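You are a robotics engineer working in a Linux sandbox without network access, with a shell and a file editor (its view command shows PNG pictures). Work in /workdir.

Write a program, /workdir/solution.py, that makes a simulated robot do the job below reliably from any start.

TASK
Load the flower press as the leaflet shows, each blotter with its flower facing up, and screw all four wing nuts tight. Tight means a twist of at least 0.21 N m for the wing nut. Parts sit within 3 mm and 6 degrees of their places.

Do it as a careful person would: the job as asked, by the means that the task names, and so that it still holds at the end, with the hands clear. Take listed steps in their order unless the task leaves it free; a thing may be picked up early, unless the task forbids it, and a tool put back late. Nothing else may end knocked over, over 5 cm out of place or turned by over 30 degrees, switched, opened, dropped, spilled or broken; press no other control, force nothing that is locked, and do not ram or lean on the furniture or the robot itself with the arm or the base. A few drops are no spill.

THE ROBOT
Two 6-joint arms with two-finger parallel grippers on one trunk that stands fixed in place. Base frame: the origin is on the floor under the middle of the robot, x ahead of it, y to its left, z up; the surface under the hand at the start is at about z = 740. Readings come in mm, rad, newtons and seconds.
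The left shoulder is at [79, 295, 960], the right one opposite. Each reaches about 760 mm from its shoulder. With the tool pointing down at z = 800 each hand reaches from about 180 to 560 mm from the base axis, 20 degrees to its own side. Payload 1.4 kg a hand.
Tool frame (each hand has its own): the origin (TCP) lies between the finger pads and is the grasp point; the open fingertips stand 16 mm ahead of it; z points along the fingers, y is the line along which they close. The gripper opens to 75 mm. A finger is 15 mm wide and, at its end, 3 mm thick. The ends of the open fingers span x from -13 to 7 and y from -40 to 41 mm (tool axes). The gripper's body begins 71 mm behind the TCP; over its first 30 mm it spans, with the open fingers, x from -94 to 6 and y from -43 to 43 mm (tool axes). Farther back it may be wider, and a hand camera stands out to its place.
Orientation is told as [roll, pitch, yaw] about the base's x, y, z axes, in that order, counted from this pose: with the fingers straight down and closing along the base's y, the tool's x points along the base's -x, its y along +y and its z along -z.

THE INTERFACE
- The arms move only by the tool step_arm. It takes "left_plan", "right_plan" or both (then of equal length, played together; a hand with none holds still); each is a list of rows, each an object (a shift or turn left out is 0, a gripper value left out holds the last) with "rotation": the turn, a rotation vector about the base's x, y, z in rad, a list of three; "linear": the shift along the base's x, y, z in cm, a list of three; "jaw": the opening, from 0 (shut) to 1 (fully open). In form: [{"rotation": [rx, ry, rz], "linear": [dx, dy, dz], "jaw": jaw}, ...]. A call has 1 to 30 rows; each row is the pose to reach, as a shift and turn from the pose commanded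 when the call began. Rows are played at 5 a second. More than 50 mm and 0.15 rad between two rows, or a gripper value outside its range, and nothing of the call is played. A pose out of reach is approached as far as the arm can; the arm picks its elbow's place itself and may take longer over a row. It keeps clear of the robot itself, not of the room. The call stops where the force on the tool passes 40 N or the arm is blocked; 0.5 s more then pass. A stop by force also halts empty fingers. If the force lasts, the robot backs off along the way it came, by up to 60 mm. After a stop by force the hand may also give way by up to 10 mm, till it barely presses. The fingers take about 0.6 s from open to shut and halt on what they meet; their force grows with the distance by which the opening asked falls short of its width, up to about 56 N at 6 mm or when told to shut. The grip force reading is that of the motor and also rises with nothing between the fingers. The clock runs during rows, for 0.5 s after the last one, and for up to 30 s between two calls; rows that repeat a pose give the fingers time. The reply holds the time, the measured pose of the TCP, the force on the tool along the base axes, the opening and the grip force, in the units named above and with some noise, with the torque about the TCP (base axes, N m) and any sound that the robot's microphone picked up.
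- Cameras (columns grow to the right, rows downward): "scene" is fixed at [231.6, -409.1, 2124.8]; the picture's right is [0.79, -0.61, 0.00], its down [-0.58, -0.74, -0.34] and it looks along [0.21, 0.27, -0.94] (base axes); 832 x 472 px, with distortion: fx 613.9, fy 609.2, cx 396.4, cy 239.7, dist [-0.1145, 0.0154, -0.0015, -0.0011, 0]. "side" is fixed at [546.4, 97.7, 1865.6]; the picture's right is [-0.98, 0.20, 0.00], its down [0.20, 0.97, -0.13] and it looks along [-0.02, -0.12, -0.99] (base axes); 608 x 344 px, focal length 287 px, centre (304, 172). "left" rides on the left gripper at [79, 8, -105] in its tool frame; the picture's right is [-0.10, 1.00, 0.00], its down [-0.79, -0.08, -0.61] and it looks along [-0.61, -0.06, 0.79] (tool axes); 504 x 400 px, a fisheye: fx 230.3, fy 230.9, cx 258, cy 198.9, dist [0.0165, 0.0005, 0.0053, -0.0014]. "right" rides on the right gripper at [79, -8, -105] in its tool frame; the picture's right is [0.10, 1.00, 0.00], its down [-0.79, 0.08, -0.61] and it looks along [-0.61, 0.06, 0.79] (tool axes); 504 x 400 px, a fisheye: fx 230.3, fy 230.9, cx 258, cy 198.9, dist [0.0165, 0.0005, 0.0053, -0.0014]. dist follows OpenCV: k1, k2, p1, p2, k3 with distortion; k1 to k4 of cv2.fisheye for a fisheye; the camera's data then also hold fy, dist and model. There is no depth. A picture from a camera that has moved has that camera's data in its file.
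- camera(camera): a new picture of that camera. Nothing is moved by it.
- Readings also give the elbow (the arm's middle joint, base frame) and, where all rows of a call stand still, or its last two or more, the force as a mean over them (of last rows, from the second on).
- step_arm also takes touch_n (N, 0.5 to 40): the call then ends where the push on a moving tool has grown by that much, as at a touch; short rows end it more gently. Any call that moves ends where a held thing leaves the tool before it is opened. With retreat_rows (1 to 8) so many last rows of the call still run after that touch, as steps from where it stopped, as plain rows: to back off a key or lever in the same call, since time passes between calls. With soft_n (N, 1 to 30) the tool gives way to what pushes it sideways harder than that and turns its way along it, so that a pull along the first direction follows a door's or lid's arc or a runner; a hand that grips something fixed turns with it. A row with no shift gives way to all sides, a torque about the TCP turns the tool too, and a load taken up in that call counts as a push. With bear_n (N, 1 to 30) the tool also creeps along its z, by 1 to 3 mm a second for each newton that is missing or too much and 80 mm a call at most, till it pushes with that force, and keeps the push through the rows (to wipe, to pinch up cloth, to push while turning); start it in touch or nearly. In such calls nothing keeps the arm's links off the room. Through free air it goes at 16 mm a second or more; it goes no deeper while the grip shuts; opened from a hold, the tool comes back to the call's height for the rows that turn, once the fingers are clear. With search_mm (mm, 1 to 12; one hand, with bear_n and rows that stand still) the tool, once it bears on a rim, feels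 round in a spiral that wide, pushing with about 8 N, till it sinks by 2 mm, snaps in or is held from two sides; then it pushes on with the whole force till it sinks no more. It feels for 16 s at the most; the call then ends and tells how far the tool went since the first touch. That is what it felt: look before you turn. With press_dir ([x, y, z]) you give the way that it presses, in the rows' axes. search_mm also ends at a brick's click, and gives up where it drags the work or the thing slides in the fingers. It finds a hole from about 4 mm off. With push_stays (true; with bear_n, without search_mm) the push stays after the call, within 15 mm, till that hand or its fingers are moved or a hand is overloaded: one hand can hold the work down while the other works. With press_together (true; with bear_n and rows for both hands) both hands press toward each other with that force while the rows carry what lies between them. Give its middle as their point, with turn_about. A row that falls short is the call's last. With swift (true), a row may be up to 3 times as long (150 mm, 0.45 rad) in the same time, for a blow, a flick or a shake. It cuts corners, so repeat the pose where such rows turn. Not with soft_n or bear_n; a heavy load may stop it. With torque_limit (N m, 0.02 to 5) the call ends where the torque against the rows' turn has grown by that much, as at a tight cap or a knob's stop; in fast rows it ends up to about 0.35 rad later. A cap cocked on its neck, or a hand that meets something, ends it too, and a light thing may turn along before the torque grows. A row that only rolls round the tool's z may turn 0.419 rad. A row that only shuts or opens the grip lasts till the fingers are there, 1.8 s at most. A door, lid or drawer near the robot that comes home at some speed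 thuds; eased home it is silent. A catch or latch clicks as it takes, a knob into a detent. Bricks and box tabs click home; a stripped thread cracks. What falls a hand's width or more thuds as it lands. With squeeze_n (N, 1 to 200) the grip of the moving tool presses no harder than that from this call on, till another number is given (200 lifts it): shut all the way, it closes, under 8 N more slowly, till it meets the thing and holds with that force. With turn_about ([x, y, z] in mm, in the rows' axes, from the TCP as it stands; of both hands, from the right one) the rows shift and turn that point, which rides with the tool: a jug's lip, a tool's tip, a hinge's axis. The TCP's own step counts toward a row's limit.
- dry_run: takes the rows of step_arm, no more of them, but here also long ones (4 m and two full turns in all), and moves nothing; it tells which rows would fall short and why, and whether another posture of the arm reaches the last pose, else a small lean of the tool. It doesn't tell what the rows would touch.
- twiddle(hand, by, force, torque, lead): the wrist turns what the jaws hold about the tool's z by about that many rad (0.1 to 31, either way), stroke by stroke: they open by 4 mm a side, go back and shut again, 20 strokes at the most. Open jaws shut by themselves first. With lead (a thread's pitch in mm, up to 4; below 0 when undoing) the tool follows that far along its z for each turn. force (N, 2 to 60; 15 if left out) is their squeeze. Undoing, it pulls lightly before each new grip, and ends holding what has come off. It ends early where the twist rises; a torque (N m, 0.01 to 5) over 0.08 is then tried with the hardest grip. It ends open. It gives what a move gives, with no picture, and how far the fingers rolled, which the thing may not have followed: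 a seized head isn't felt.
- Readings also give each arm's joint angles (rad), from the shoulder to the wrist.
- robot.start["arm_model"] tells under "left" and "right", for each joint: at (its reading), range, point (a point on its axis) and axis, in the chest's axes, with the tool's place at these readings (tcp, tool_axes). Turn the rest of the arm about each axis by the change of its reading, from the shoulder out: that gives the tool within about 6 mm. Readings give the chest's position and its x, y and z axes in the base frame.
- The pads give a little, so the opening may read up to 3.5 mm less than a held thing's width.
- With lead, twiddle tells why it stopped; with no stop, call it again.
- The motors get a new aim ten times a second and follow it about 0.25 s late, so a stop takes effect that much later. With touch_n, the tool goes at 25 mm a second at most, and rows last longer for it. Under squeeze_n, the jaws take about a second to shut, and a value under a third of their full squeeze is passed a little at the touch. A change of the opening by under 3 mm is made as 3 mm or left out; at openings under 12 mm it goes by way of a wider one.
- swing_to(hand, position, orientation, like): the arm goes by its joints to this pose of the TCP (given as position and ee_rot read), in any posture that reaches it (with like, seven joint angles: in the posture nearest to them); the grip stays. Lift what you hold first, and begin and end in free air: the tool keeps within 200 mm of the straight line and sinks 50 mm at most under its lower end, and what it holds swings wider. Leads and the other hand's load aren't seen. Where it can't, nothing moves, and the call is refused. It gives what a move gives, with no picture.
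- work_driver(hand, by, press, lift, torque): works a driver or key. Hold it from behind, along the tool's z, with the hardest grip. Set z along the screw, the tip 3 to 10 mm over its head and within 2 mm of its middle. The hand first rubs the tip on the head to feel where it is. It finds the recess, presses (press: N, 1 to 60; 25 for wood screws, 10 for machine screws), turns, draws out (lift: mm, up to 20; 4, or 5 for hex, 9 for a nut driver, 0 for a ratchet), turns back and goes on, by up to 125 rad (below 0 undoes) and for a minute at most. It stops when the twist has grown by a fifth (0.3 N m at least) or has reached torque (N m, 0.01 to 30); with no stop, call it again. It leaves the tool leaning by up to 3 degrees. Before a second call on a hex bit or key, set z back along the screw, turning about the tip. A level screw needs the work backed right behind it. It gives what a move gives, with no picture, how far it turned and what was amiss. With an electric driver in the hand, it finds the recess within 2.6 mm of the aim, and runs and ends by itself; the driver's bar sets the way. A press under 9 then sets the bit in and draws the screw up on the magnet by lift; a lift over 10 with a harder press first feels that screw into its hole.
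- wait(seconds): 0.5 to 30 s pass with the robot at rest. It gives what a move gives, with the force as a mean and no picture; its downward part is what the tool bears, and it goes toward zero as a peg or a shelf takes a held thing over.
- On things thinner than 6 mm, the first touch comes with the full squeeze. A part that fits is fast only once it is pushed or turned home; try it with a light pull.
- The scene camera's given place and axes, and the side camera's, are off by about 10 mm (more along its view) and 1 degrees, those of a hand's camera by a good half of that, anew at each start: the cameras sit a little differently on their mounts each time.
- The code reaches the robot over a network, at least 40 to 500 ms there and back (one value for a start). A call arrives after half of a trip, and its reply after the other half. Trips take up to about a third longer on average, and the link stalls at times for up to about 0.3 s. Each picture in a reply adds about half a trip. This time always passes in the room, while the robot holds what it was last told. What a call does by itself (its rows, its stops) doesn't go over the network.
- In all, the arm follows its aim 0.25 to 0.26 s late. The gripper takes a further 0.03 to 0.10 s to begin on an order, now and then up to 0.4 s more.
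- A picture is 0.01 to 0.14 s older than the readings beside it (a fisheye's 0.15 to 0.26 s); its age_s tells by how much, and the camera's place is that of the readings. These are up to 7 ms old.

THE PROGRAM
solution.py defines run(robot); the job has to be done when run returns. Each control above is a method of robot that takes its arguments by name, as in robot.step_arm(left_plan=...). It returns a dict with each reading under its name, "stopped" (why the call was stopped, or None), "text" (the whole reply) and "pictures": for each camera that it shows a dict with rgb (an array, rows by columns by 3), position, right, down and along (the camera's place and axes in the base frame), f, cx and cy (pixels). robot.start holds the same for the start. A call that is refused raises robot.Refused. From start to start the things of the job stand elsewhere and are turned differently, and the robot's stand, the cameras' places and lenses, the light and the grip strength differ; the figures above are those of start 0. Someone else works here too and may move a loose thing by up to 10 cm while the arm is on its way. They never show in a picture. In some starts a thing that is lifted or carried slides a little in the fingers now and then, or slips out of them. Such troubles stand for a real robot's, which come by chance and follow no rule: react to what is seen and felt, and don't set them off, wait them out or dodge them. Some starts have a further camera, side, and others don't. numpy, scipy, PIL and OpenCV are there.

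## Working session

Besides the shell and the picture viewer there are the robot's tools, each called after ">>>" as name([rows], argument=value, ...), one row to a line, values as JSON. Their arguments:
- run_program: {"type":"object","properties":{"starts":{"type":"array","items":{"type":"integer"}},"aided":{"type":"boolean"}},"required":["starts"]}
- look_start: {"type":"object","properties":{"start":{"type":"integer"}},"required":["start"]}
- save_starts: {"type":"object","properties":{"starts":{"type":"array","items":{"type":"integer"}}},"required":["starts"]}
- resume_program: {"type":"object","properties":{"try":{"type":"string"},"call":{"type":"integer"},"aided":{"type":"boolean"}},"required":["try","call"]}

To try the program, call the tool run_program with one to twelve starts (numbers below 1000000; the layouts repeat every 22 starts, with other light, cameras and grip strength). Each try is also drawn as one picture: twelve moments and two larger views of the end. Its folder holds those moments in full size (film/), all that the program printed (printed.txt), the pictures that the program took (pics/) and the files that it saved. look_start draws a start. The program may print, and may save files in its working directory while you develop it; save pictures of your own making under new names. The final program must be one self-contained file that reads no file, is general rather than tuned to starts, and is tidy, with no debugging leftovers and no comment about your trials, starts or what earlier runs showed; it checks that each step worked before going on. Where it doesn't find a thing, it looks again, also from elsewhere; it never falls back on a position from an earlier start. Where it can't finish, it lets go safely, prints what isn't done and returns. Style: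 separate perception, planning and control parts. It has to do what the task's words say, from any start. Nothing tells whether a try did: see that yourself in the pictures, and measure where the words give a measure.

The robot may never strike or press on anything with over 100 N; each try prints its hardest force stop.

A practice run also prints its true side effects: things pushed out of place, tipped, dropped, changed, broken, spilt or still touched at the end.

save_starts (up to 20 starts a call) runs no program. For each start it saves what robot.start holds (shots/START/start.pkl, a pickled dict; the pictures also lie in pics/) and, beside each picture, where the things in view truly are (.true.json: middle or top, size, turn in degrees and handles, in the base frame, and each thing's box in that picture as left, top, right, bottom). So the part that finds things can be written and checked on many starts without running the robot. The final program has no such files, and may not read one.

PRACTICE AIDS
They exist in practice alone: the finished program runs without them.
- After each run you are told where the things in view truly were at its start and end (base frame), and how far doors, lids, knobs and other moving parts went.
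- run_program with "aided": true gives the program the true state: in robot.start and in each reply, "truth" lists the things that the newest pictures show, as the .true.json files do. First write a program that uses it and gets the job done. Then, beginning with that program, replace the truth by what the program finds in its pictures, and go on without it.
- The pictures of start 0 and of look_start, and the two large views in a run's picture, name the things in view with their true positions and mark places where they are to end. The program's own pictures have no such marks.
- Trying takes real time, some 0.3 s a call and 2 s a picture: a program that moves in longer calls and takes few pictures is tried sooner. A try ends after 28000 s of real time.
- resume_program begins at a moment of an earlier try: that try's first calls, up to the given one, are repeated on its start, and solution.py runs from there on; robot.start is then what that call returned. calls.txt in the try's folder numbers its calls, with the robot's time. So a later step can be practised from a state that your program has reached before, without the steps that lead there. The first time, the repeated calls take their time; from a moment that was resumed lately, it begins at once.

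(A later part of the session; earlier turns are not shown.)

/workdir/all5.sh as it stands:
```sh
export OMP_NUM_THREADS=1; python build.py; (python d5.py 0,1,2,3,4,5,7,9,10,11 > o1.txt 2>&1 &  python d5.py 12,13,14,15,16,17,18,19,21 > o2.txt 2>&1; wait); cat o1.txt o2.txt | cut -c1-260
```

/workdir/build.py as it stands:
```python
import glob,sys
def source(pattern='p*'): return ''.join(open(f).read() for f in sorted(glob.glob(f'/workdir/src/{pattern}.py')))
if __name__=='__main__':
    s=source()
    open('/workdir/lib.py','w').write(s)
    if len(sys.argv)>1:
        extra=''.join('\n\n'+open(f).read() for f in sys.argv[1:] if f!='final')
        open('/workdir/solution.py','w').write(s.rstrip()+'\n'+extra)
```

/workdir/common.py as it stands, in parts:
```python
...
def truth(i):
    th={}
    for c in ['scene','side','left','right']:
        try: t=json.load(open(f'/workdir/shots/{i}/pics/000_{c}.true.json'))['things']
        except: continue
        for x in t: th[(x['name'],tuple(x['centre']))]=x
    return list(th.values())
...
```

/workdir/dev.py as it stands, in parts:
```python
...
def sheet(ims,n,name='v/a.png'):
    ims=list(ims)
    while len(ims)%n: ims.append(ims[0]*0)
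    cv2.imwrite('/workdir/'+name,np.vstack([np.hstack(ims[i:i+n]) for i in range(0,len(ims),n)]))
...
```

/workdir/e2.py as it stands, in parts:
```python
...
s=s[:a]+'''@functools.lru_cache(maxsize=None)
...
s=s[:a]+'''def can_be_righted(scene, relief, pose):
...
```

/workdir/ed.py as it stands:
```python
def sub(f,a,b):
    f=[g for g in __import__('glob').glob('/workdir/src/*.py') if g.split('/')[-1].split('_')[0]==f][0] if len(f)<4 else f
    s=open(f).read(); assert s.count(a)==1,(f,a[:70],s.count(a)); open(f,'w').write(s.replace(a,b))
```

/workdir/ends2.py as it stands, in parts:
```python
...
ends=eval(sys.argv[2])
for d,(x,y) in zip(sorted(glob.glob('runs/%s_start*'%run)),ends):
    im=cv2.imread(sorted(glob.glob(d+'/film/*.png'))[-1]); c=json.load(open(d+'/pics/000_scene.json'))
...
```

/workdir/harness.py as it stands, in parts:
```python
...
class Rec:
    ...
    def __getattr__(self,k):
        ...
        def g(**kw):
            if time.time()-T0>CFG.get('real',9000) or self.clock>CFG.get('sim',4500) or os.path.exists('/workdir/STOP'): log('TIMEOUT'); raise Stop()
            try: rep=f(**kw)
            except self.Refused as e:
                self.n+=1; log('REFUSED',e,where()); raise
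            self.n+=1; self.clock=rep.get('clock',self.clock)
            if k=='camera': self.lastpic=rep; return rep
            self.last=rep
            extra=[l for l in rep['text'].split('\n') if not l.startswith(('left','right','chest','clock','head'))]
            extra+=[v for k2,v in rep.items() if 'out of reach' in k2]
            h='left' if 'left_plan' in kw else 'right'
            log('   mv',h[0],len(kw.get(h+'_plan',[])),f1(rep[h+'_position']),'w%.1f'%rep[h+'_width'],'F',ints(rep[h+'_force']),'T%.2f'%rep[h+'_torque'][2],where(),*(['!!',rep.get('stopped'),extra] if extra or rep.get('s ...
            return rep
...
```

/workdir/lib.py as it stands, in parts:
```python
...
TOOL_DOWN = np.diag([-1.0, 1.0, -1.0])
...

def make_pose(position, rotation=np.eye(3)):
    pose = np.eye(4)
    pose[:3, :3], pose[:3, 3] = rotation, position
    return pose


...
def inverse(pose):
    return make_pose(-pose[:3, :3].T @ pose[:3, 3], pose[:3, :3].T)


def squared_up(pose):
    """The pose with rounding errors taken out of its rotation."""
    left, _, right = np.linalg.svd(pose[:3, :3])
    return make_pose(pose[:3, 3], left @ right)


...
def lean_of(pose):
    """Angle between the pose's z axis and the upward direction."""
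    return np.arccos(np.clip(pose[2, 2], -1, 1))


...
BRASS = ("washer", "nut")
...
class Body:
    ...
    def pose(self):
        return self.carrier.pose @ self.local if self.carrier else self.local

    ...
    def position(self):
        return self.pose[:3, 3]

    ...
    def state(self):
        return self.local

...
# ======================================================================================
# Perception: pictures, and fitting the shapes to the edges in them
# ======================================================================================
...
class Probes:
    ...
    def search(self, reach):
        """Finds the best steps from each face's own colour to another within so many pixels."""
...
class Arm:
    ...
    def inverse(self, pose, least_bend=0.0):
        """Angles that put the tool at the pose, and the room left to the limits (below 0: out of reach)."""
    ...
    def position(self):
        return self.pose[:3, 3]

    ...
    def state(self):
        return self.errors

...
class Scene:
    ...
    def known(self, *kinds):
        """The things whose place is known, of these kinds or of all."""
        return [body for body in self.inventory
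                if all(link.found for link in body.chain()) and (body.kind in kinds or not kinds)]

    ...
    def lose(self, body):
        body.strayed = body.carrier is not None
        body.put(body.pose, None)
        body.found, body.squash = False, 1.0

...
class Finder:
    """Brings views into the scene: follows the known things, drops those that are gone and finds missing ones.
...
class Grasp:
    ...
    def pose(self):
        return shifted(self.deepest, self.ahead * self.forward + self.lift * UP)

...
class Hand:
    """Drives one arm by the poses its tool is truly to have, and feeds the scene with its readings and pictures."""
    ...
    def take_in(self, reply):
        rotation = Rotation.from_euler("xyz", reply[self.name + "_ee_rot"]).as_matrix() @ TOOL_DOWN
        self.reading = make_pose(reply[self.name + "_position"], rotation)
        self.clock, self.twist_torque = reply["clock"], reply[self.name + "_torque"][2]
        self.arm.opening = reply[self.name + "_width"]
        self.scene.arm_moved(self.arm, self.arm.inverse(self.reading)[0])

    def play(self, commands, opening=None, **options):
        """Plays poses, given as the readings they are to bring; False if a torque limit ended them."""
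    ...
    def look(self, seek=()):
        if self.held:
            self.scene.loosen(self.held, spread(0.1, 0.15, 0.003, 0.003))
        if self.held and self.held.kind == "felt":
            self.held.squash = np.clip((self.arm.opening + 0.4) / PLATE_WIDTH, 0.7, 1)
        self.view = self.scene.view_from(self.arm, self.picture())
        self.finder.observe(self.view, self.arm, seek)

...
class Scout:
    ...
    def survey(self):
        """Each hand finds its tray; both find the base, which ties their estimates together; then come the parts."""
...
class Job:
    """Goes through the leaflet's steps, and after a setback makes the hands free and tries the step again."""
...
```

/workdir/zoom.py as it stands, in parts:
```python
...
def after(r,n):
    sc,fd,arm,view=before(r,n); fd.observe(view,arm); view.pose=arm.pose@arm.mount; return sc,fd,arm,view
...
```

View /workdir/v/ends2.png

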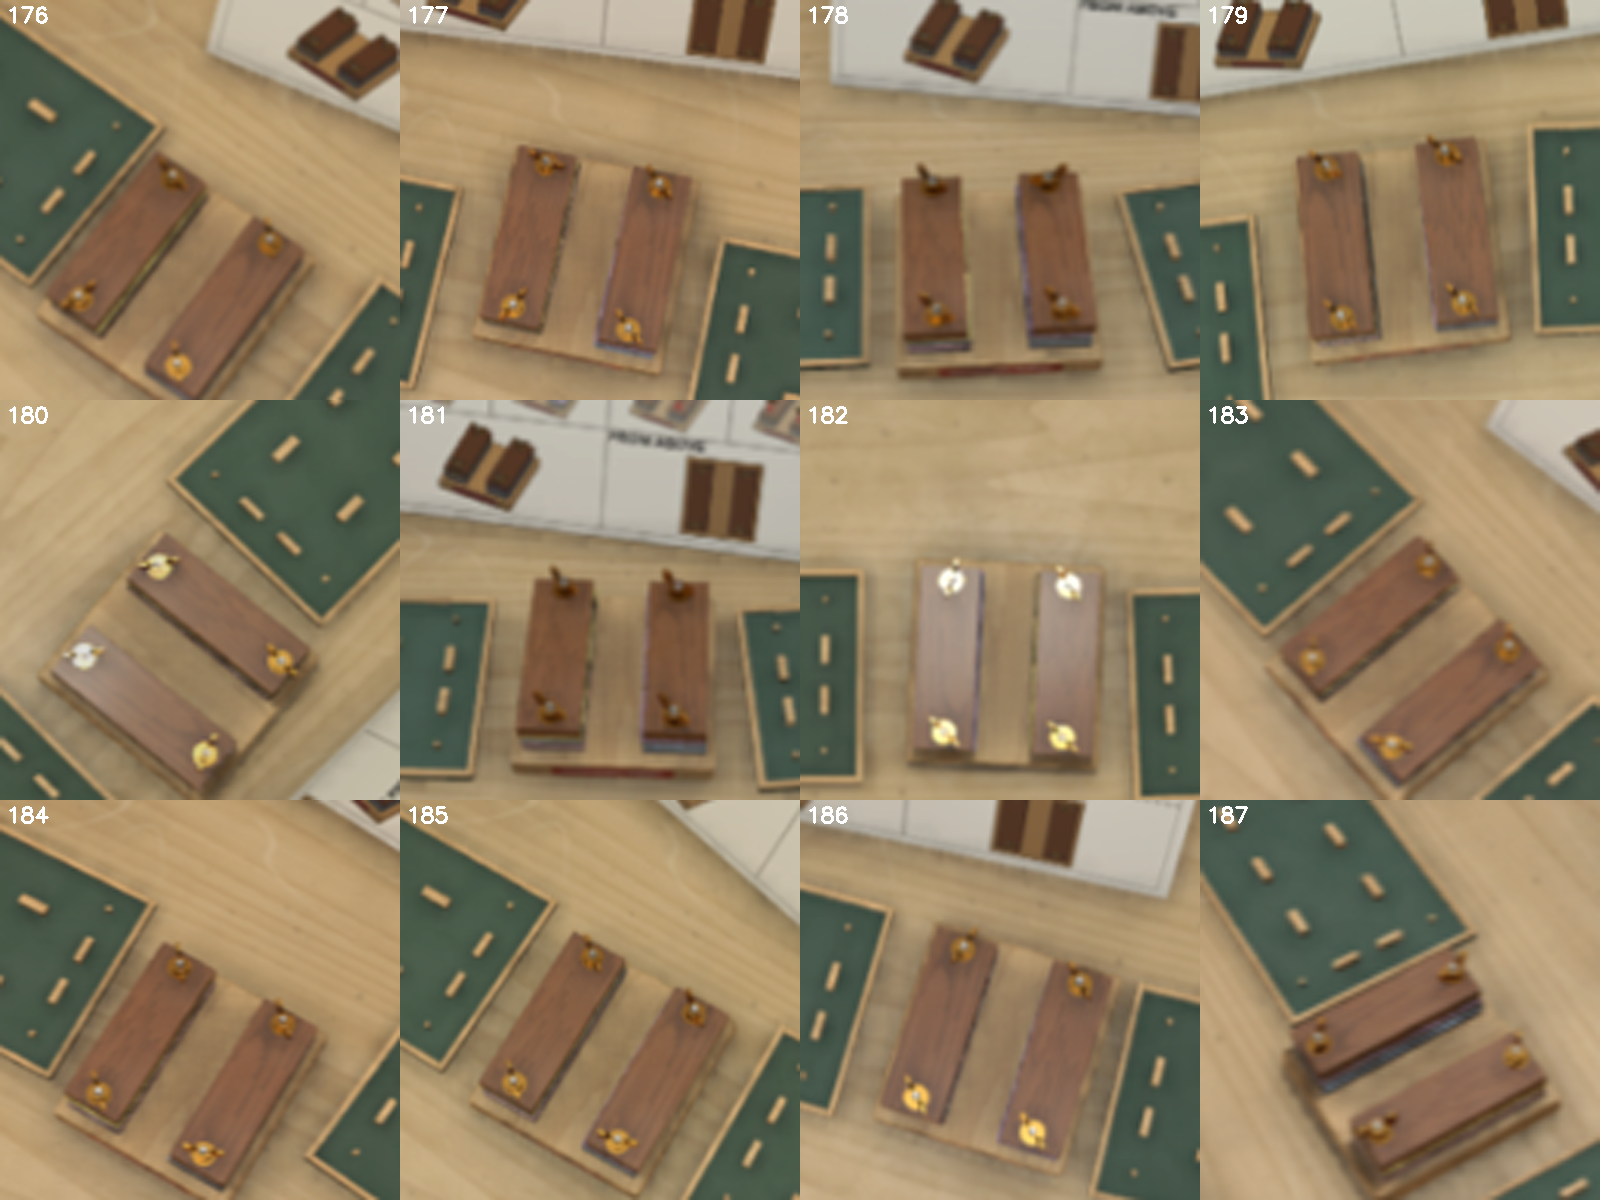

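```bash
cd /workdir && cat > slid.py <<'E'
import glob,json,re,numpy as np
for d in sorted(glob.glob('runs/044_start*')+glob.glob('runs/036_start*')):
    m=re.search(r'#(\d+) STEP slide the press',open(d+'/trace.txt').read())
    if not m: continue
    n=int(m.group(1)); rows=[json.loads(l) for l in open(d+'/truth.jsonl')]
    def rel(r):
        b=[t for t in r[1] if 'base' in t[0]]
        if not b: return {}
        b=b[0]; a=np.radians(b[2]+90); R=np.array([[np.cos(a),np.sin(a)],[-np.sin(a),np.cos(a)]])
        return {tuple(np.sign(R@(np.array(t[1][:2])-b[1][:2])).astype(int)):(t[2]-b[2],t[1][2]) for t in r[1] if 'nut' in t[0]}
    before={};after={}
    for r in rows:
        if n-3<=r[0]<=n+6: before.update(rel(r))
    for r in rows[-2:]: after.update(rel(r))
    print(d[5:],[(round((after[k][0]-before[k][0]+180)%360-180),after[k][1]) for k in after if k in before])
E
python slid.py
cat > sheet.py <<'E'
import sys,glob,cv2,numpy as np,os
d='runs/'+sys.argv[1]; t0,t1=float(sys.argv[2]),float(sys.argv[3]); step=int(sys.argv[4]) if len(sys.argv)>4 else 1
fs=[f for f in sorted(glob.glob(d+'/pics/*_left.png')+glob.glob(d+'/pics/*_right.png'),key=lambda f:int(os.path.basename(f).split('_')[0])) if not os.path.basename(f).startswith('000_')]
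cs=[l.split() for l in open(d+'/calls.txt') if 'camera' in l]
assert len(fs)==len(cs),(len(fs),len(cs))
sel=[(f,c) for f,c in zip(fs,cs) if t0<=float(c[1])<=t1][::step]; print(len(sel)); ims=[]
for f,c in sel[:42]:
    im=cv2.imread(f)[40:280,120:390]; im=np.clip(im*(170/np.percentile(im,92)),0,255).astype(np.uint8)
    cv2.putText(im,'%s %ss %s'%(c[0],c[1].split('.')[0],f[-8]),(4,16),0,0.5,(255,255,255),1); ims.append(im)
while len(ims)%7: ims.append(ims[0]*0)
cv2.imwrite('v/sheet.png',np.vstack([np.hstack(ims[i:i+7]) for i in range(0,len(ims),7)]))
E
python sheet.py 049_start176 1380 1760 2
```

```text
036_start137 [(0, 803.0)]
036_start138 [(-1, 803.0)]
036_start139 [(0, 803.0)]
036_start140 [(-1, 803.0)]
036_start142 [(1, 803.0)]
036_start143 [(1, 803.0)]
036_start144 [(1, 803.0)]
036_start150 [(0, 803.0)]
036_start151 [(0, 803.0)]
036_start153 [(0, 803.0)]
044_start154 [(0, 803.0)]
044_start155 [(0, 803.0)]
044_start156 [(0, 803.0)]
044_start157 [(1, 803.0)]
044_start158 [(1, 803.0)]
044_start168 [(0, 803.0)]
044_start169 [(0, 803.0)]
044_start170 [(-1, 803.0)]
044_start174 [(-1, 803.0)]
044_start175 [(-1, 803.0), (0, 803.0)]
33
```

View /workdir/v/sheet.png

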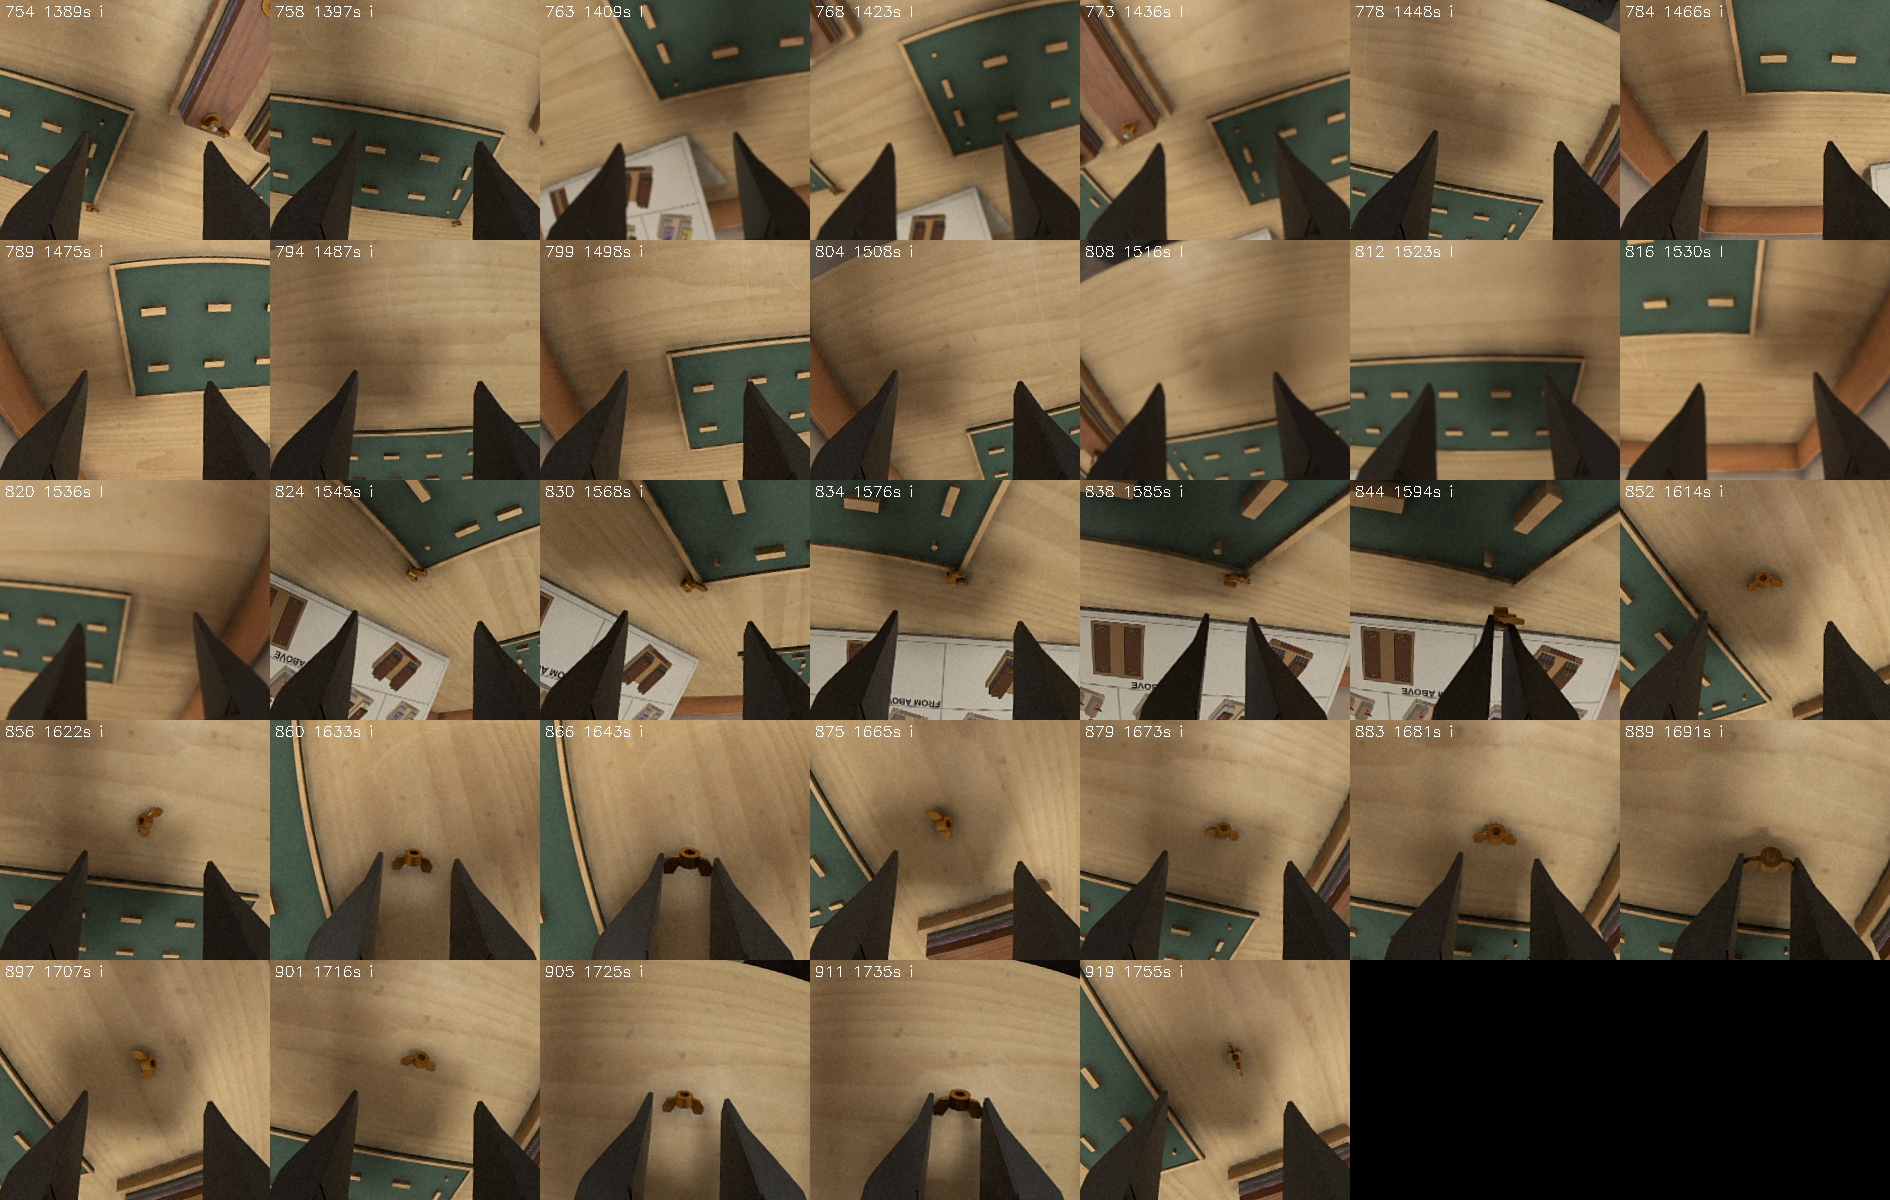

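```bash
cd /workdir && cat > rp.py <<'E'
"""rebuild a scene from a final run's pictures (survey only), then feed later pictures"""
import os; os.environ['OMP_NUM_THREADS']='1'
import glob,json,pickle
from lib import *
def load(f):
    p=json.load(open(f[:-4]+'.json')); p['rgb']=cv2.imread(f)[...,::-1].copy(); return p
def cam(p): return squared_up(make_pose(p['position'],np.array([p['right'],p['down'],p['along']]).T))
S0=pickle.load(open('shots/0/start.pkl','rb'))
def reading0(n): return make_pose(S0[n+'_position'],Rotation.from_euler('xyz',S0[n+'_ee_rot']).as_matrix()@TOOL_DOWN)
MOUNT={n:inverse(reading0(n))@cam(S0['pictures'][n]) for n in('left','right')}
class Fake:
    class Refused(Exception): pass
    def __init__(s,run):
        d='runs/'+run
        fs=[f for f in sorted(glob.glob(d+'/pics/*_left.png')+glob.glob(d+'/pics/*_right.png'),key=lambda f:int(os.path.basename(f).split('_')[0])) if not os.path.basename(f).startswith('000_')]
        s.calls=[int(l.split()[0]) for l in open(d+'/calls.txt') if 'camera' in l]; s.fs=fs; s.i=0; s.start=S0; s.state=dict(S0)
    def step_arm(s,**kw):
        n='left' if 'left_plan' in kw else 'right'
        if 'jaw' in kw[n+'_plan'][0]: s.state[n+'_width']=75*kw[n+'_plan'][0]['jaw']
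        if n in s.fs[s.i]:
            t=cam(load(s.fs[s.i]))@inverse(MOUNT[n]); s.state[n+'_position']=t[:3,3]; s.state[n+'_ee_rot']=Rotation.from_matrix(t[:3,:3]@TOOL_DOWN.T).as_euler('xyz')
        s.state['stopped']=None; return dict(s.state)
    def camera(s,camera):
        f=s.fs[s.i]; assert camera in f,(camera,f); s.i+=1; return {'pictures':{camera:load(f)}}
def rebuild(run):
    Hand.travel=lambda self,goal,**o:self.play([self.commanded],o.get('opening'))
    R=Fake(run); J=Job(R); J.scout.survey(); return R,J
def goto(R,J,call,opening=75):
    R.i=R.calls.index(call); h=J.crew.hands['right' in R.fs[R.i]]; h.play([h.commanded],opening); return h
E
cat > t9.py <<'E'
from rp import *
R,J=rebuild('049_start176'); sc=J.scene; F=J.finder
print([(b.kind,b.position.round().tolist()) for b in sc.known(*BRASS)])
for b in sc.known():
    if b.kind!='tray': sc.lose(b)
_id=Finder.identify
def idf(self,s,spot,thorough=False):
    g=_id(self,s,spot,thorough)
    if spot[0]>590: print('   ',spot.round(),g.kind,'%.2f'%g.share,'lean %.2f'%lean_of(g.pose),g.pose[:3,3].round())
    return g
Finder.identify=idf
_fit=Finder._fit
def fit(self,v,a,b,l):
    r=_fit(self,v,a,b,l)
    if b.position[0]>590: print('    fit',b.kind,r,'%.2f seen %.0f'%(b.support,b.seen))
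    return r
Finder._fit=fit
for c in R.calls:
    if 730<c<770 or 821<c<826:
        h=goto(R,J,c); print(c,h.name,h.pose[:3,3].round()); h.look(['nut'])
        for b in sc.known('nut'): sc.lose(b)
E
python t9.py; python sheet.py 049_start176 1325 1400 1
```

```text
[('washer', [560.0, 121.0, 754.0]), ('nut', [600.0, 120.0, 753.0]), ('washer', [520.0, 121.0, 754.0]), ('nut', [600.0, -149.0, 753.0]), ('washer', [559.0, -149.0, 754.0]), ('nut', [631.0, -127.0, 746.0]), ('washer', [519.0, -149.0, 754.0])]
731 left [492. 123. 874.]
734 right [ 469. -151.  874.]
    [ 624. -125.  755.] washer 0.34 lean 0.00 [ 636. -121.  741.]
736 right [ 547. -151.  871.]
    [ 624. -125.  754.] washer 0.69 lean 0.00 [ 636. -121.  741.]
738 right [ 563. -132.  860.]
    [ 624. -124.  755.] washer 0.64 lean 0.00 [ 636. -121.  741.]
740 right [ 505. -125.  873.]
    [ 624. -124.  755.] washer 0.49 lean 0.00 [ 635. -122.  741.]
742 right [ 578. -242.  872.]
    [ 624. -127.  754.] washer 0.44 lean 0.00 [ 635. -117.  741.]
745 left [551.  19. 861.]
    [ 633. -124.  746.] washer 0.51 lean 0.00 [ 637. -131.  741.]
748 right [ 512. -243.  874.]
751 left [489.  11. 872.]
754 right [ 421. -122.  875.]
756 right [ 578. -359.  871.]
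758 right [ 420. -242.  872.]
761 left [413.   4. 874.]
763 left [563. 127. 865.]
766 right [ 512. -362.  874.]
768 left [506. 125. 872.]
822 left [287. 475. 872.]
824 right [ 593. -171.  861.]
    [ 630. -121.  746.] washer 0.54 lean 0.00 [ 634. -116.  741.]
13
```

View /workdir/v/sheet.png

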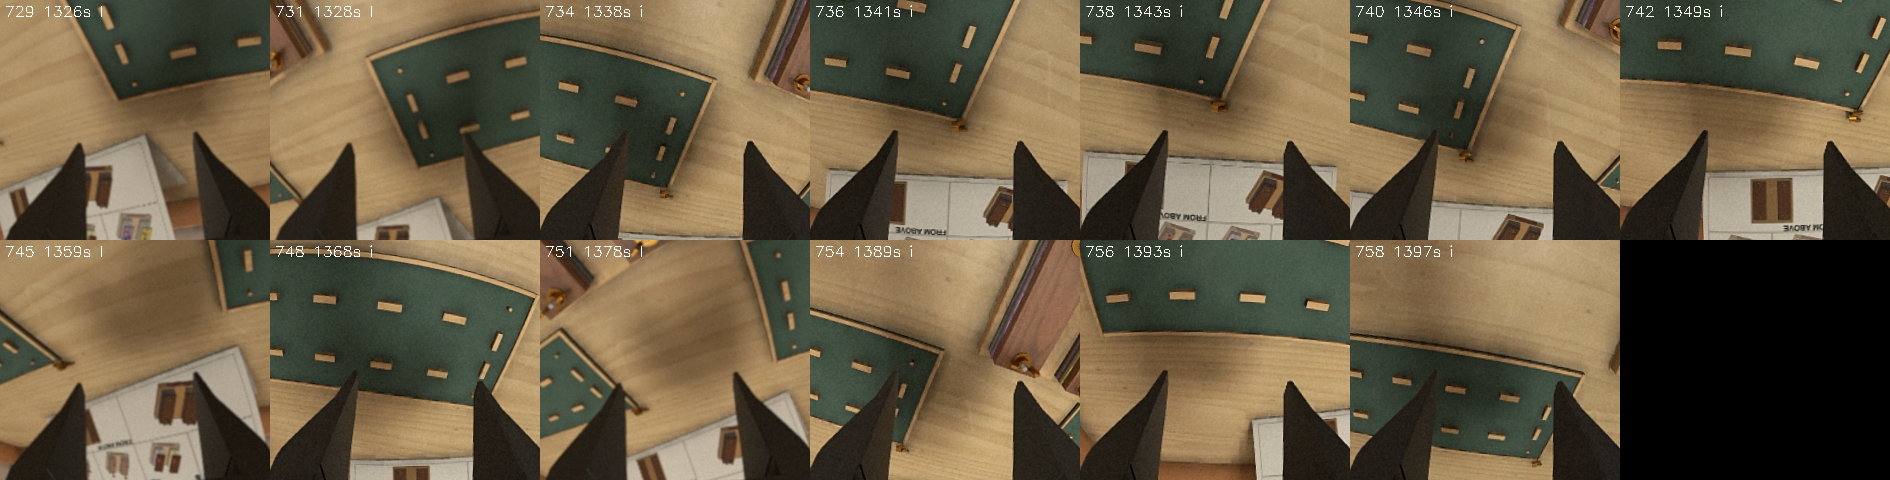

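```bash
cd /workdir && cat src/p3_scene.py
```

```text
# ======================================================================================
# Perception: one estimate of the arms' errors and of all the things, refined by every picture
# ======================================================================================

class Arm:
    """An arm's kinematics, and the learned difference between its readings and where the tool truly is."""

    # Rows: joint offsets, sag per N m, backlash, twist of the arm's root, twist of the tool, and what is
    # left over at the present posture.
    EXPECTED = np.array([[0, 0, 0, 0, 0, 0],
                         [0, 0.6e-3, 1e-3, 5e-3, 2e-3, 0],
                         [-1.7e-3, -0.3e-3, 0.2e-3, 0.2e-3, -0.3e-3, -0.5e-3],
                         [0, 0, 0, 0, -0.012, 0],
                         [0, 0, 0, 0, 0, 0],
                         [0, 0, 0, 0, 0, 0]])
    DEVIATION = np.array([[0.012, 0.02, 0.015, 0.05, 0.035, 0.05],
                          [1e-5, 1e-3, 1e-3, 3e-3, 3e-3, 1e-5],
                          [0.6e-3, 0.3e-3, 0.3e-3, 0.3e-3, 0.5e-3, 0.4e-3],
                          [9, 9, 9, 0.005, 0.012, 0.005],
                          [1.5, 1.5, 2.0, 0.006, 0.006, 0.006],
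                          [1.8, 1.8, 1.2, 0.004, 0.004, 0.003]])
    LINK_WEIGHTS = np.array([0.0, 12.8, 9.8, 3.9, 3.9, 5.9])
    # The hand's outermost points, the camera first. Each has to stay ahead of the trunk's beam or above it.
    HULL = np.array([(90, 0, -115)] + [(x, y, z) for x, z in ((7, 10), (7, -55), (-94, -55)) for y in (-50, 50)], float)
    BEAM_X, BEAM_Z, SHOULDER_RADIUS = 183.0, 874.0, 100.0
    carrier, found = None, True

    def __init__(self, model, chest, block):
        joints = [index for index, axis in enumerate(model["axis"]) if np.any(axis)]
        self.at, self.limits = np.array(model["at"])[joints], np.array(model["range"])[joints]
        self.points, self.axes = np.array(model["point"])[joints] + chest, unit(np.array(model["axis"])[joints])
        self.tool_at = squared_up(make_pose(np.array(model["tcp"]) + chest, np.array(model["tool_axes"]).T))
        self.side, self.side_room = np.sign(self.points[0, 1]), LEAST_SIDE_ROOM
        self.block, self.errors = block, self.EXPECTED.copy()
        self.angles, self.slack = self.at.copy(), np.zeros(6)
        self.opening, self.mount, self.table_colour = FULL_OPENING, None, None
        self.pose = self.true_pose(self.angles)
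        self._lay_out()

    def forward(self, angles):
        """The tool's pose and the joints' points and axes at these angles."""
        moved, points, axes = np.eye(4), [], []
        for point, axis, change in zip(self.points, self.axes, angles - self.at):
            points.append(apply(moved, point))
            axes.append(moved[:3, :3] @ axis)
            rotation = turn(axis * change)
            moved = moved @ make_pose(point - rotation @ point, rotation)
        return moved @ self.tool_at, np.array(points), np.array(axes)

    def _lay_out(self):
        """Measures the links with the arm straight ahead and the tool down, for the inverse kinematics."""
        angles = self.at.copy()
        for _ in range(6):
            tool, points, axes = self.forward(angles)
            angles[0] += np.arctan2(axes[1, 0], axes[1, 1]) * axes[0, 2]
            angles[3:] += np.linalg.solve(axes[3:].T, turn_between(tool, TOOL_DOWN)) * (abs(axes[1, 0]) < 1e-3)
        wrist = points[5] + axes[5] * (axes[5] @ (points[4] - points[5]))
        self.straight, self.senses = angles, np.sign(axes.sum(1))
        self.wrist_in_tool = apply(inverse(tool), wrist)
        in_plane = np.vstack([points[:4], wrist]) @ [1, 0, -1j]
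        self.links = np.diff(in_plane)

    def inverse(self, pose, least_bend=0.0):
        """Angles that put the tool at the pose, and the room left to the limits (below 0: out of reach)."""
        wrist = apply(pose, self.wrist_in_tool) - self.points[0]
        bearing = np.arctan2(wrist[1], wrist[0])
        pitch, roll, spin = Rotation.from_matrix(turn(-UP * bearing) @ pose[:3, :3] @ TOOL_DOWN).as_euler("YXZ")
        root, upper, lower, last = self.links
        span = np.hypot(*wrist[:2]) - 1j * wrist[2] - root - last * np.exp(1j * pitch)
        cosine = (abs(span) ** 2 - abs(upper) ** 2 - abs(lower) ** 2) / (2 * abs(upper * lower))
        elbow = np.arccos(np.clip(cosine, -1, np.cos(least_bend))) - np.angle(lower / upper)
        shoulder = np.angle(span / (upper + lower * np.exp(1j * elbow)))
        angles = self.straight + self.senses * [bearing, shoulder, elbow, pitch - shoulder - elbow, roll, spin]
        stretch = (abs(upper) + abs(lower) - abs(span)) / 200
        return angles, min(stretch, (angles - self.limits[:, 0]).min(), (self.limits[:, 1] - angles).min())

    def drawn_in(self, reading):
        """The reading, drawn in if it would straighten the elbow, which might then bend the wrong way."""
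        angles, bent = self.inverse(reading)[0], self.inverse(reading, 0.2)[0]
        return reading if np.array_equal(angles, bent) else self.forward(bent)[0]

    def deflection(self, angles):
        """How far each joint truly stands from its reading."""
        tool, points, axes = self.forward(angles)
        middles = np.array([points[0], points[1:3].mean(0), points[2:4].mean(0), points[4], points[5],
                            points[5] + 50 * tool[:3, 2]])
        levers = np.triu(np.ones((6, 6)))[..., None] * (middles[None] - points[:, None])
        torques = (np.cross(np.einsum("jlk,l->jk", levers, self.LINK_WEIGHTS), -UP) * axes).sum(1) / 1000
        return self.errors[0] + self.errors[1] * torques + self.errors[2] * self.slack

    def _root_and_tip(self):
        root = make_pose(self.points[0])
        return nudged(root, self.errors[3]) @ inverse(root), nudged(np.eye(4), self.errors[4] + self.errors[5])

    def true_pose(self, angles):
        root, tip = self._root_and_tip()
        return root @ self.forward(angles + self.deflection(angles))[0] @ tip

    def angles_for(self, pose):
        """Readings at which the tool truly is at the pose, and the room left to the limits."""
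        root, tip = self._root_and_tip()
        angles, room = self.inverse(inverse(root) @ pose @ inverse(tip))
        angles = angles - self.deflection(angles - self.errors[0])
        reading, points, _ = self.forward(angles)
        hull = apply(reading, self.HULL)
        off_beam = np.maximum(hull[:, 0] - self.BEAM_X, hull[:, 2] - self.BEAM_Z).min()
        off_shoulder = min(np.linalg.norm(hull[0, :2] - self.points[0, :2]), hull[0, 0]) - self.SHOULDER_RADIUS
        off_wall = self.side_room - (self.side * np.vstack([hull, points])[:, 1]).max()
        return angles, min(room, self.inverse(reading)[1], min(off_beam, off_shoulder, off_wall) / 200)

    def room(self, *poses):
        return min(self.angles_for(pose)[1] for pose in poses)

    def set_angles(self, angles):
        self.slack = np.clip(self.slack + (angles - self.angles) / 0.003, -1, 1)
        self.angles = angles
        self.pose = self.true_pose(angles)

    @property
    def position(self):
        return self.pose[:3, 3]

    def shape(self):
        return self.pose, hand_boxes(self.opening)

    def state(self):
        return self.errors

    def restore(self, state, change):
        self.errors = state + change.reshape(6, 6)
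        self.pose = self.true_pose(self.angles)

    def twist_per_change(self):
        state, pose, columns = self.errors, self.pose, []
        for step in np.diag(self.DEVIATION.ravel() * 0.01):
            self.restore(state, step)
            columns.append(twist_between(pose, self.pose) / step.sum())
        self.errors, self.pose = state, pose
        return np.array(columns).T


class Scene:
    """The arms and the kit's things, with the joint covariance of all their states."""

    def __init__(self, start):
        self.covariance = np.zeros((0, 0))
        self.arms = {name: Arm(start["arm_model"][name], np.array(start["chest position"]),
                               self._new_block(Arm.DEVIATION.ravel())) for name in ("left", "right")}
        self.inventory = [Body(kind, self._new_block(np.zeros(6))) for kind in INVENTORY]
        self.base = self.inventory[INVENTORY.index("base")]
        self.members = [*self.arms.values(), *self.inventory]

    def _new_block(self, deviations):
        size = len(self.covariance)
        self.covariance = np.pad(self.covariance, (0, len(deviations)))
        self.covariance[size:, size:] = np.diag(deviations ** 2)
        return slice(size, size + len(deviations))

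    def arms_near(self, point):
        """The arms, first the one on the point's side."""
        return sorted(self.arms.values(), key=lambda arm: abs(arm.points[0, 1] - point[1]))

    def known(self, *kinds):
        """The things whose place is known, of these kinds or of all."""
        return [body for body in self.inventory
                if all(link.found for link in body.chain()) and (body.kind in kinds or not kinds)]

    def missing(self, *kinds):
        """The things whose place isn't known, first those that have strayed from a hand or from the press."""
        bodies = [body for body in self.inventory if not body.found and (body.kind in kinds or not kinds)]
        return sorted(bodies, key=lambda body: not body.strayed)

    def loose(self, *kinds):
        """The known things that lie about, neither held nor part of the press."""
        return [body for body in self.known(*kinds) if body.carrier is None]

    def riding_on(self, carrier):
        """The body and all that has been put on it."""
        return [body for body in self.inventory if carrier in body.chain()]

    def top_plates(self):
        """The uppermost plate of each stack that has been begun."""
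        plates = [body for body in self.riding_on(self.base) if body.kind in PLATES]
        return list({body.local[1, 3] > 0: body for body in sorted(plates, key=lambda body: body.local[2, 3])}.values())

    def is_covered(self, body):
        return body.carrier is self.base and body.kind in PLATES and body not in self.top_plates()

    def relief(self, *left_out):
        return Relief([body for body in self.known() if body not in left_out and not isinstance(body.carrier, Arm)])

    def reset(self, body, pose, deviations, carrier=None):
        """Gives a body a new pose and carrier, with deviations in the carrier's axes, and forgets the old."""
        body.put(pose, carrier)
        body.found, body.misses = True, 0
        least_freedom = spread(4, 4, 0.12, 0.08) if isinstance(carrier, Arm) else spread(4, 0, 0, 0.05)
        body.freedom = np.maximum(deviations, least_freedom)
        self.covariance[body.block] = self.covariance[:, body.block] = 0
        self.loosen(body, deviations)

    def loosen(self, body, deviations):
        self.covariance[body.block, body.block] += np.diag(np.square(deviations))

    def lose(self, body):
        body.strayed = body.carrier is not None
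        body.put(body.pose, None)
        body.found, body.squash = False, 1.0

    def memento(self):
        return self.covariance.copy(), [member.state() for member in self.members]

    def go_back(self, memento, change=None):
        """Returns to an earlier estimate, with a change of its states if one is given."""
        self.covariance = memento[0].copy()
        change = np.zeros(len(self.covariance)) if change is None else change
        for member, state in zip(self.members, memento[1]):
            member.restore(state, change[member.block])

    def _impose(self, rows, surprise, deviations):
        noise = np.diag(np.square(deviations))
        gain = self.covariance @ rows.T @ np.linalg.inv(rows @ self.covariance @ rows.T + noise)
        self.go_back(self.memento(), gain @ surprise)
        self.covariance -= gain @ rows @ self.covariance

    def impose_height(self, body, point, height, deviation):
        """Takes in that a point of the body, given in its frame, is at this height."""
        place = apply(body.pose, point)
        rows = np.zeros((1, len(self.covariance)))
        rows[0, body.block] = np.r_[UP, np.cross(place - body.position, UP)] @ body.twist_per_change()
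        self._impose(rows, [height - place[2]], [deviation])

    def impose_sighting(self, body, arm, pose, deviations):
        """Takes in a loose body's place and heading on the table, as reckoned from the arm."""
        rows, twists = np.zeros((6, len(self.covariance))), arm.twist_per_change()
        rows[:, body.block], rows[:, arm.block] = np.eye(6), -twists
        rows[:3, arm.block] -= np.cross(twists[3:].T, body.position - arm.position).T
        self._impose(rows[PLANAR], twist_between(body.pose, pose)[PLANAR], deviations[PLANAR])

    def sight(self, body, arm, pose, deviations):
        """Starts a loose body anew from a pose that is reckoned from the arm, and so shares its error."""
        self.reset(body, pose, deviations)
        self.loosen(body, spread(100, 0, 0, 1))
        self.impose_sighting(body, arm, pose, np.maximum(deviations, 0.01))

    def arm_moved(self, arm, angles):
        """Takes new joint readings; what was learned for the old posture alone fades."""
        change = angles - arm.angles
        kept = 0.996 * np.exp(-change @ change / 0.5) if np.abs(change).max() > 1.5e-3 else 1.0
        local = slice(arm.block.stop - 6, arm.block.stop)
        self.covariance[local] *= kept
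        self.covariance[:, local] *= kept
        self.covariance[local, local] += np.diag((1 - kept ** 2) * Arm.DEVIATION[5] ** 2)
        arm.errors = arm.errors * np.array([1, 1, 1, 1, 1, kept])[:, None]
        arm.set_angles(angles)

    def unsettle(self, arm, times):
        """Allows for the arm being further off at its present posture than usual, as under a load."""
        local = slice(arm.block.stop - 6, arm.block.stop)
        self.covariance[local, local] += np.diag((times * Arm.DEVIATION[5]) ** 2)

    def blockers(self):
        return [(body.pose, body.boxes) for body in self.known()] + [arm.shape() for arm in self.arms.values()]

    def view_from(self, arm, picture):
        """The picture as a view, with its reference colour taken from the bare table in it."""
        view = View(picture, arm.pose @ arm.mount, arm.table_colour)
        view.blockers = self.blockers()
        across = np.arange(-260.0, 261.0, 13.0)
        points = grid(view.eye[0] + 60 + across, view.eye[1] + across, TABLE_Z).reshape(-1, 3)
        points = points[view.shows(view.project(points)) & (points[:, 0] > 220) & (points[:, 0] < 650)]
        points = points[view.unhidden(points + UP)]
        if len(points):
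            colours = view.sample(view.project(points)[None])[0]
            colours = colours[view.likeness(colours, "wood", 1.3) > 0.3]
            if len(colours) > 40:
                view.table_colour = arm.table_colour = np.median(colours, axis=0)
        return view

    def absorb(self, view, arm, bodies, least_support=0.4):
        """Refines the estimate by these bodies' edges in the view, and notes how well each is borne out.

        The result is the share of the edges that the picture bears out; nothing changes if that is too low.
        """
        memento = self.memento()
        values, vectors = np.linalg.eigh(self.covariance)
        root = (vectors * np.sqrt(np.maximum(values, 0)))[:, values > 1e-14]
        size = root.shape[1]
        arm_twists = arm.twist_per_change()

        def settle(guess):
            self.go_back(memento, root @ guess[:size])
            view.pose, view.blockers = arm.pose @ arm.mount, self.blockers()

        def linearise():
            """The probes, and how they move with the unknowns and with each body's blur and shift in this picture."""
            probes = lay_probes(view, bodies)
            if probes is None:
                return None, None
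            motion, flaws = np.zeros((len(probes.points), len(root))), np.zeros((len(probes.points), 3 * len(bodies)))
            motion[:, arm.block] = -probes.motion(arm.position) @ arm_twists
            for index in np.unique(probes.owners):
                rows = probes.owners == index
                flaws[rows, 3 * index:3 * index + 3] = np.c_[np.full(rows.sum(), 0.4), 0.15 * probes.across[rows]]
                for link in bodies[index].chain():
                    twists = arm_twists if link is arm else link.twist_per_change()
                    motion[rows, link.block] += probes.motion(link.position)[rows] @ twists
            return probes, np.hstack([motion @ root, flaws])

        for body in bodies:
            body.seen = body.support = 0.0
        guess = np.zeros(size + 3 * len(bodies))
        settle(guess)
        probes, motion = linearise()
        if probes is None:
            return 0.0
        doubt = np.percentile(np.linalg.norm(motion[:, :size], axis=1), 80)
        if doubt > 0.8:
            guess[:size] = probes.search(int(min(4 + 3 * doubt, 45))).best_guess(motion[:, :size])
        for scales in ((2.5, 1.8), (1.3, 1.0), (0.8, 0.7, 0.7)):
            settle(guess)
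            probes, motion = linearise()
            if probes is None:
                settle(0 * guess)
                return 0.0
            probes.search(5)
            start = motion[:, :size] @ guess[:size]
            for scale in scales:
                targets, weights = probes.match(motion @ guess - start, scale)
                information = motion.T * weights @ motion + np.eye(len(guess))
                guess = np.linalg.solve(information, motion.T @ (weights * (targets + start)))

        weights = probes.match(motion @ guess - start, 1.5)[1]
        for body in bodies:
            own = np.array([body in other.chain() for other in bodies])[probes.owners]
            body.seen = probes.weight[own].sum()
            body.support = weights[own].sum() / max(body.seen, 1e-9)
        support = weights.sum() / probes.weight.sum()
        settle(guess * (support >= least_support))
        if support >= least_support:
            self.covariance = root @ np.linalg.inv(information)[:size, :size] @ root.T
        return support
```

```bash
cd /workdir && PYTHONPATH=. python - <<'E'
import ed
ed.sub('p3_','''    def top_plates(self):
''','''    def all_on_press(self, kind):
        return all(body.carrier is self.base for body in self.inventory if body.kind == kind)

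    def top_plates(self):
''')
ed.sub('p3b','''            on_peg = likelihood > 1
''','''            if kind == "washer" and self.scene.all_on_press(kind):
                continue
            on_peg = likelihood > 1
''')
E
python build.py; sed -i 's/^_id=Finder.identify/Scene.all_on_press=lambda s,k:True\n_id=Finder.identify/' t9.py; python t9.py; diff -r src old/src_049
```

```text
[('washer', [560.0, 121.0, 754.0]), ('nut', [600.0, 120.0, 753.0]), ('washer', [520.0, 121.0, 754.0]), ('nut', [600.0, -149.0, 753.0]), ('washer', [559.0, -149.0, 754.0]), ('nut', [631.0, -127.0, 746.0]), ('washer', [519.0, -149.0, 754.0])]
731 left [492. 123. 874.]
734 right [ 469. -151.  874.]
    [ 624. -125.  755.] washer 0.34 lean 0.00 [ 636. -121.  741.]
736 right [ 547. -151.  871.]
    [ 624. -125.  754.] washer 0.69 lean 0.00 [ 636. -121.  741.]
738 right [ 563. -132.  860.]
    [ 624. -124.  755.] washer 0.64 lean 0.00 [ 636. -121.  741.]
740 right [ 505. -125.  873.]
    [ 624. -124.  755.] washer 0.49 lean 0.00 [ 635. -122.  741.]
742 right [ 578. -242.  872.]
    [ 624. -127.  754.] washer 0.44 lean 0.00 [ 635. -117.  741.]
745 left [551.  19. 861.]
    [ 633. -124.  746.] washer 0.51 lean 0.00 [ 637. -131.  741.]
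748 right [ 512. -243.  874.]
751 left [489.  11. 872.]
754 right [ 421. -122.  875.]
756 right [ 578. -359.  871.]
758 right [ 420. -242.  872.]
761 left [413.   4. 874.]
763 left [563. 127. 865.]
766 right [ 512. -362.  874.]
768 left [506. 125. 872.]
822 left [287. 475. 872.]
824 right [ 593. -171.  861.]
    [ 630. -121.  746.] washer 0.54 lean 0.00 [ 634. -116.  741.]Traceback (most recent call last):
  File "<stdin>", line 2, in <module>
  File "/workdir/ed.py", line 2, in sub
    f=[g for g in __import__('glob').glob('/workdir/src/*.py') if g.split('/')[-1].split('_')[0]==f][0] if len(f)<4 else f
      ~~~~~~~~~~~~~~~~~~~~~~~~~~~~~~~~~~~~~~~~~~~~~~~~~~~~~~~~~~~~~~~~~~~~~~~~~~~~~~~~~~~~~~~~~~~~~~^^^
IndexError: list index out of range
```

```bash
cd /workdir && cat > flow.py <<'E'
"""per try: for each blotter colour the hand picture taken over the press in which it shows largest before being covered"""
import sys,glob,cv2,numpy as np,os,json
from rp import *
rows=[]
for d in sorted(glob.glob('runs/%s_start*'%sys.argv[1])):
    R=Fake(d[5:]); ims=[]; zs=[]
    for f in R.fs:
        t=cam(json.load(open(f[:-4]+'.json')))@inverse(MOUNT['left' if 'left' in f else 'right']); zs.append(t[:3,3])
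    zs=np.array(zs)
    # looks after a release: rose by >45 mm without moving sideways, near the robot
    ks=[k for k in range(25,len(zs)) if zs[k,2]-zs[k-1,2]>40 and np.linalg.norm(zs[k,:2]-zs[k-1,:2])<15 and zs[k,0]<410 and zs[k-1,2]<zs[k-2,2]-8]
    for k in [ks[i] for i in (2,3,6,7)]:
        im=cv2.imread(R.fs[k])[70:250,170:340]; im=np.clip(im*(180/np.percentile(im,92)),0,255).astype(np.uint8); im=cv2.resize(im,(150,160))
        cv2.putText(im,d[-3:],(4,14),0,0.5,(255,255,255),1); ims.append(im)
    rows.append(np.hstack(ims+[np.zeros((160,12,3),np.uint8)]))
while len(rows)%3: rows.append(rows[0]*0)
cv2.imwrite('v/flow.png',np.vstack([np.hstack(rows[i:i+3]) for i in range(0,len(rows),3)]))
E
python flow.py 049
```

```text
Traceback (most recent call last):
  File "/workdir/flow.py", line 12, in <module>
    for k in [ks[i] for i in (2,3,6,7)]:
              ~~^^^
IndexError: list index out of range
```

View /workdir/v/flow.png

```text
The path /workdir/v/flow.png does not exist. Please provide a valid path.
```

```bash
cd /workdir && PYTHONPATH=. python - <<'E'
import ed
ed.sub('p3','''    def top_plates(self):
''','''    def all_on_press(self, kind):
        return all(body.carrier is self.base for body in self.inventory if body.kind == kind)

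    def top_plates(self):
''')
ed.sub('p3b','''            on_peg = likelihood > 1
''','''            if kind == "washer" and self.scene.all_on_press(kind):
                continue
            on_peg = likelihood > 1
''')
E
python build.py; python t9.py | grep -B1 '^  '; diff -r src old/src_049 | wc -l
sed -i 's/zs\[k,2\]-zs\[k-1,2\]>40 and np.linalg.norm(zs\[k,:2\]-zs\[k-1,:2\])<15 and zs\[k,0\]<410 and zs\[k-1,2\]<zs\[k-2,2\]-8/zs[k,2]-zs[k-1,2]>30 and np.linalg.norm(zs[k,:2]-zs[k-1,:2])<15 and zs[k,0]<410 and zs[k,2]>822/' flow.py; python flow.py 049
```

```text
734 right [ 469. -151.  874.]
    [ 624. -125.  755.] nut 0.28 lean 0.00 [ 634. -123.  748.]
736 right [ 547. -151.  871.]
    [ 624. -125.  754.] nut 0.46 lean 2.13 [ 633. -125.  745.]
    fit nut True 0.68 seen 6
738 right [ 563. -132.  860.]
    [ 624. -124.  754.] nut 0.43 lean 2.13 [ 633. -124.  745.]
    fit nut True 0.79 seen 9
740 right [ 505. -125.  873.]
    [ 624. -124.  755.] nut 0.43 lean 0.00 [ 633. -124.  748.]
    fit nut True 0.37 seen 30
742 right [ 578. -242.  872.]
    [ 624. -127.  754.] nut 0.27 lean 2.13 [ 628. -119.  745.]
745 left [551.  19. 861.]
    [ 633. -124.  746.] nut 0.35 lean 2.13 [ 632. -124.  745.]
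    fit nut True 0.51 seen 11
--
824 right [ 593. -171.  861.]
    [ 630. -121.  746.] nut 0.39 lean 2.13 [ 632. -121.  745.]
    fit nut True 0.56 seen 15
9
```

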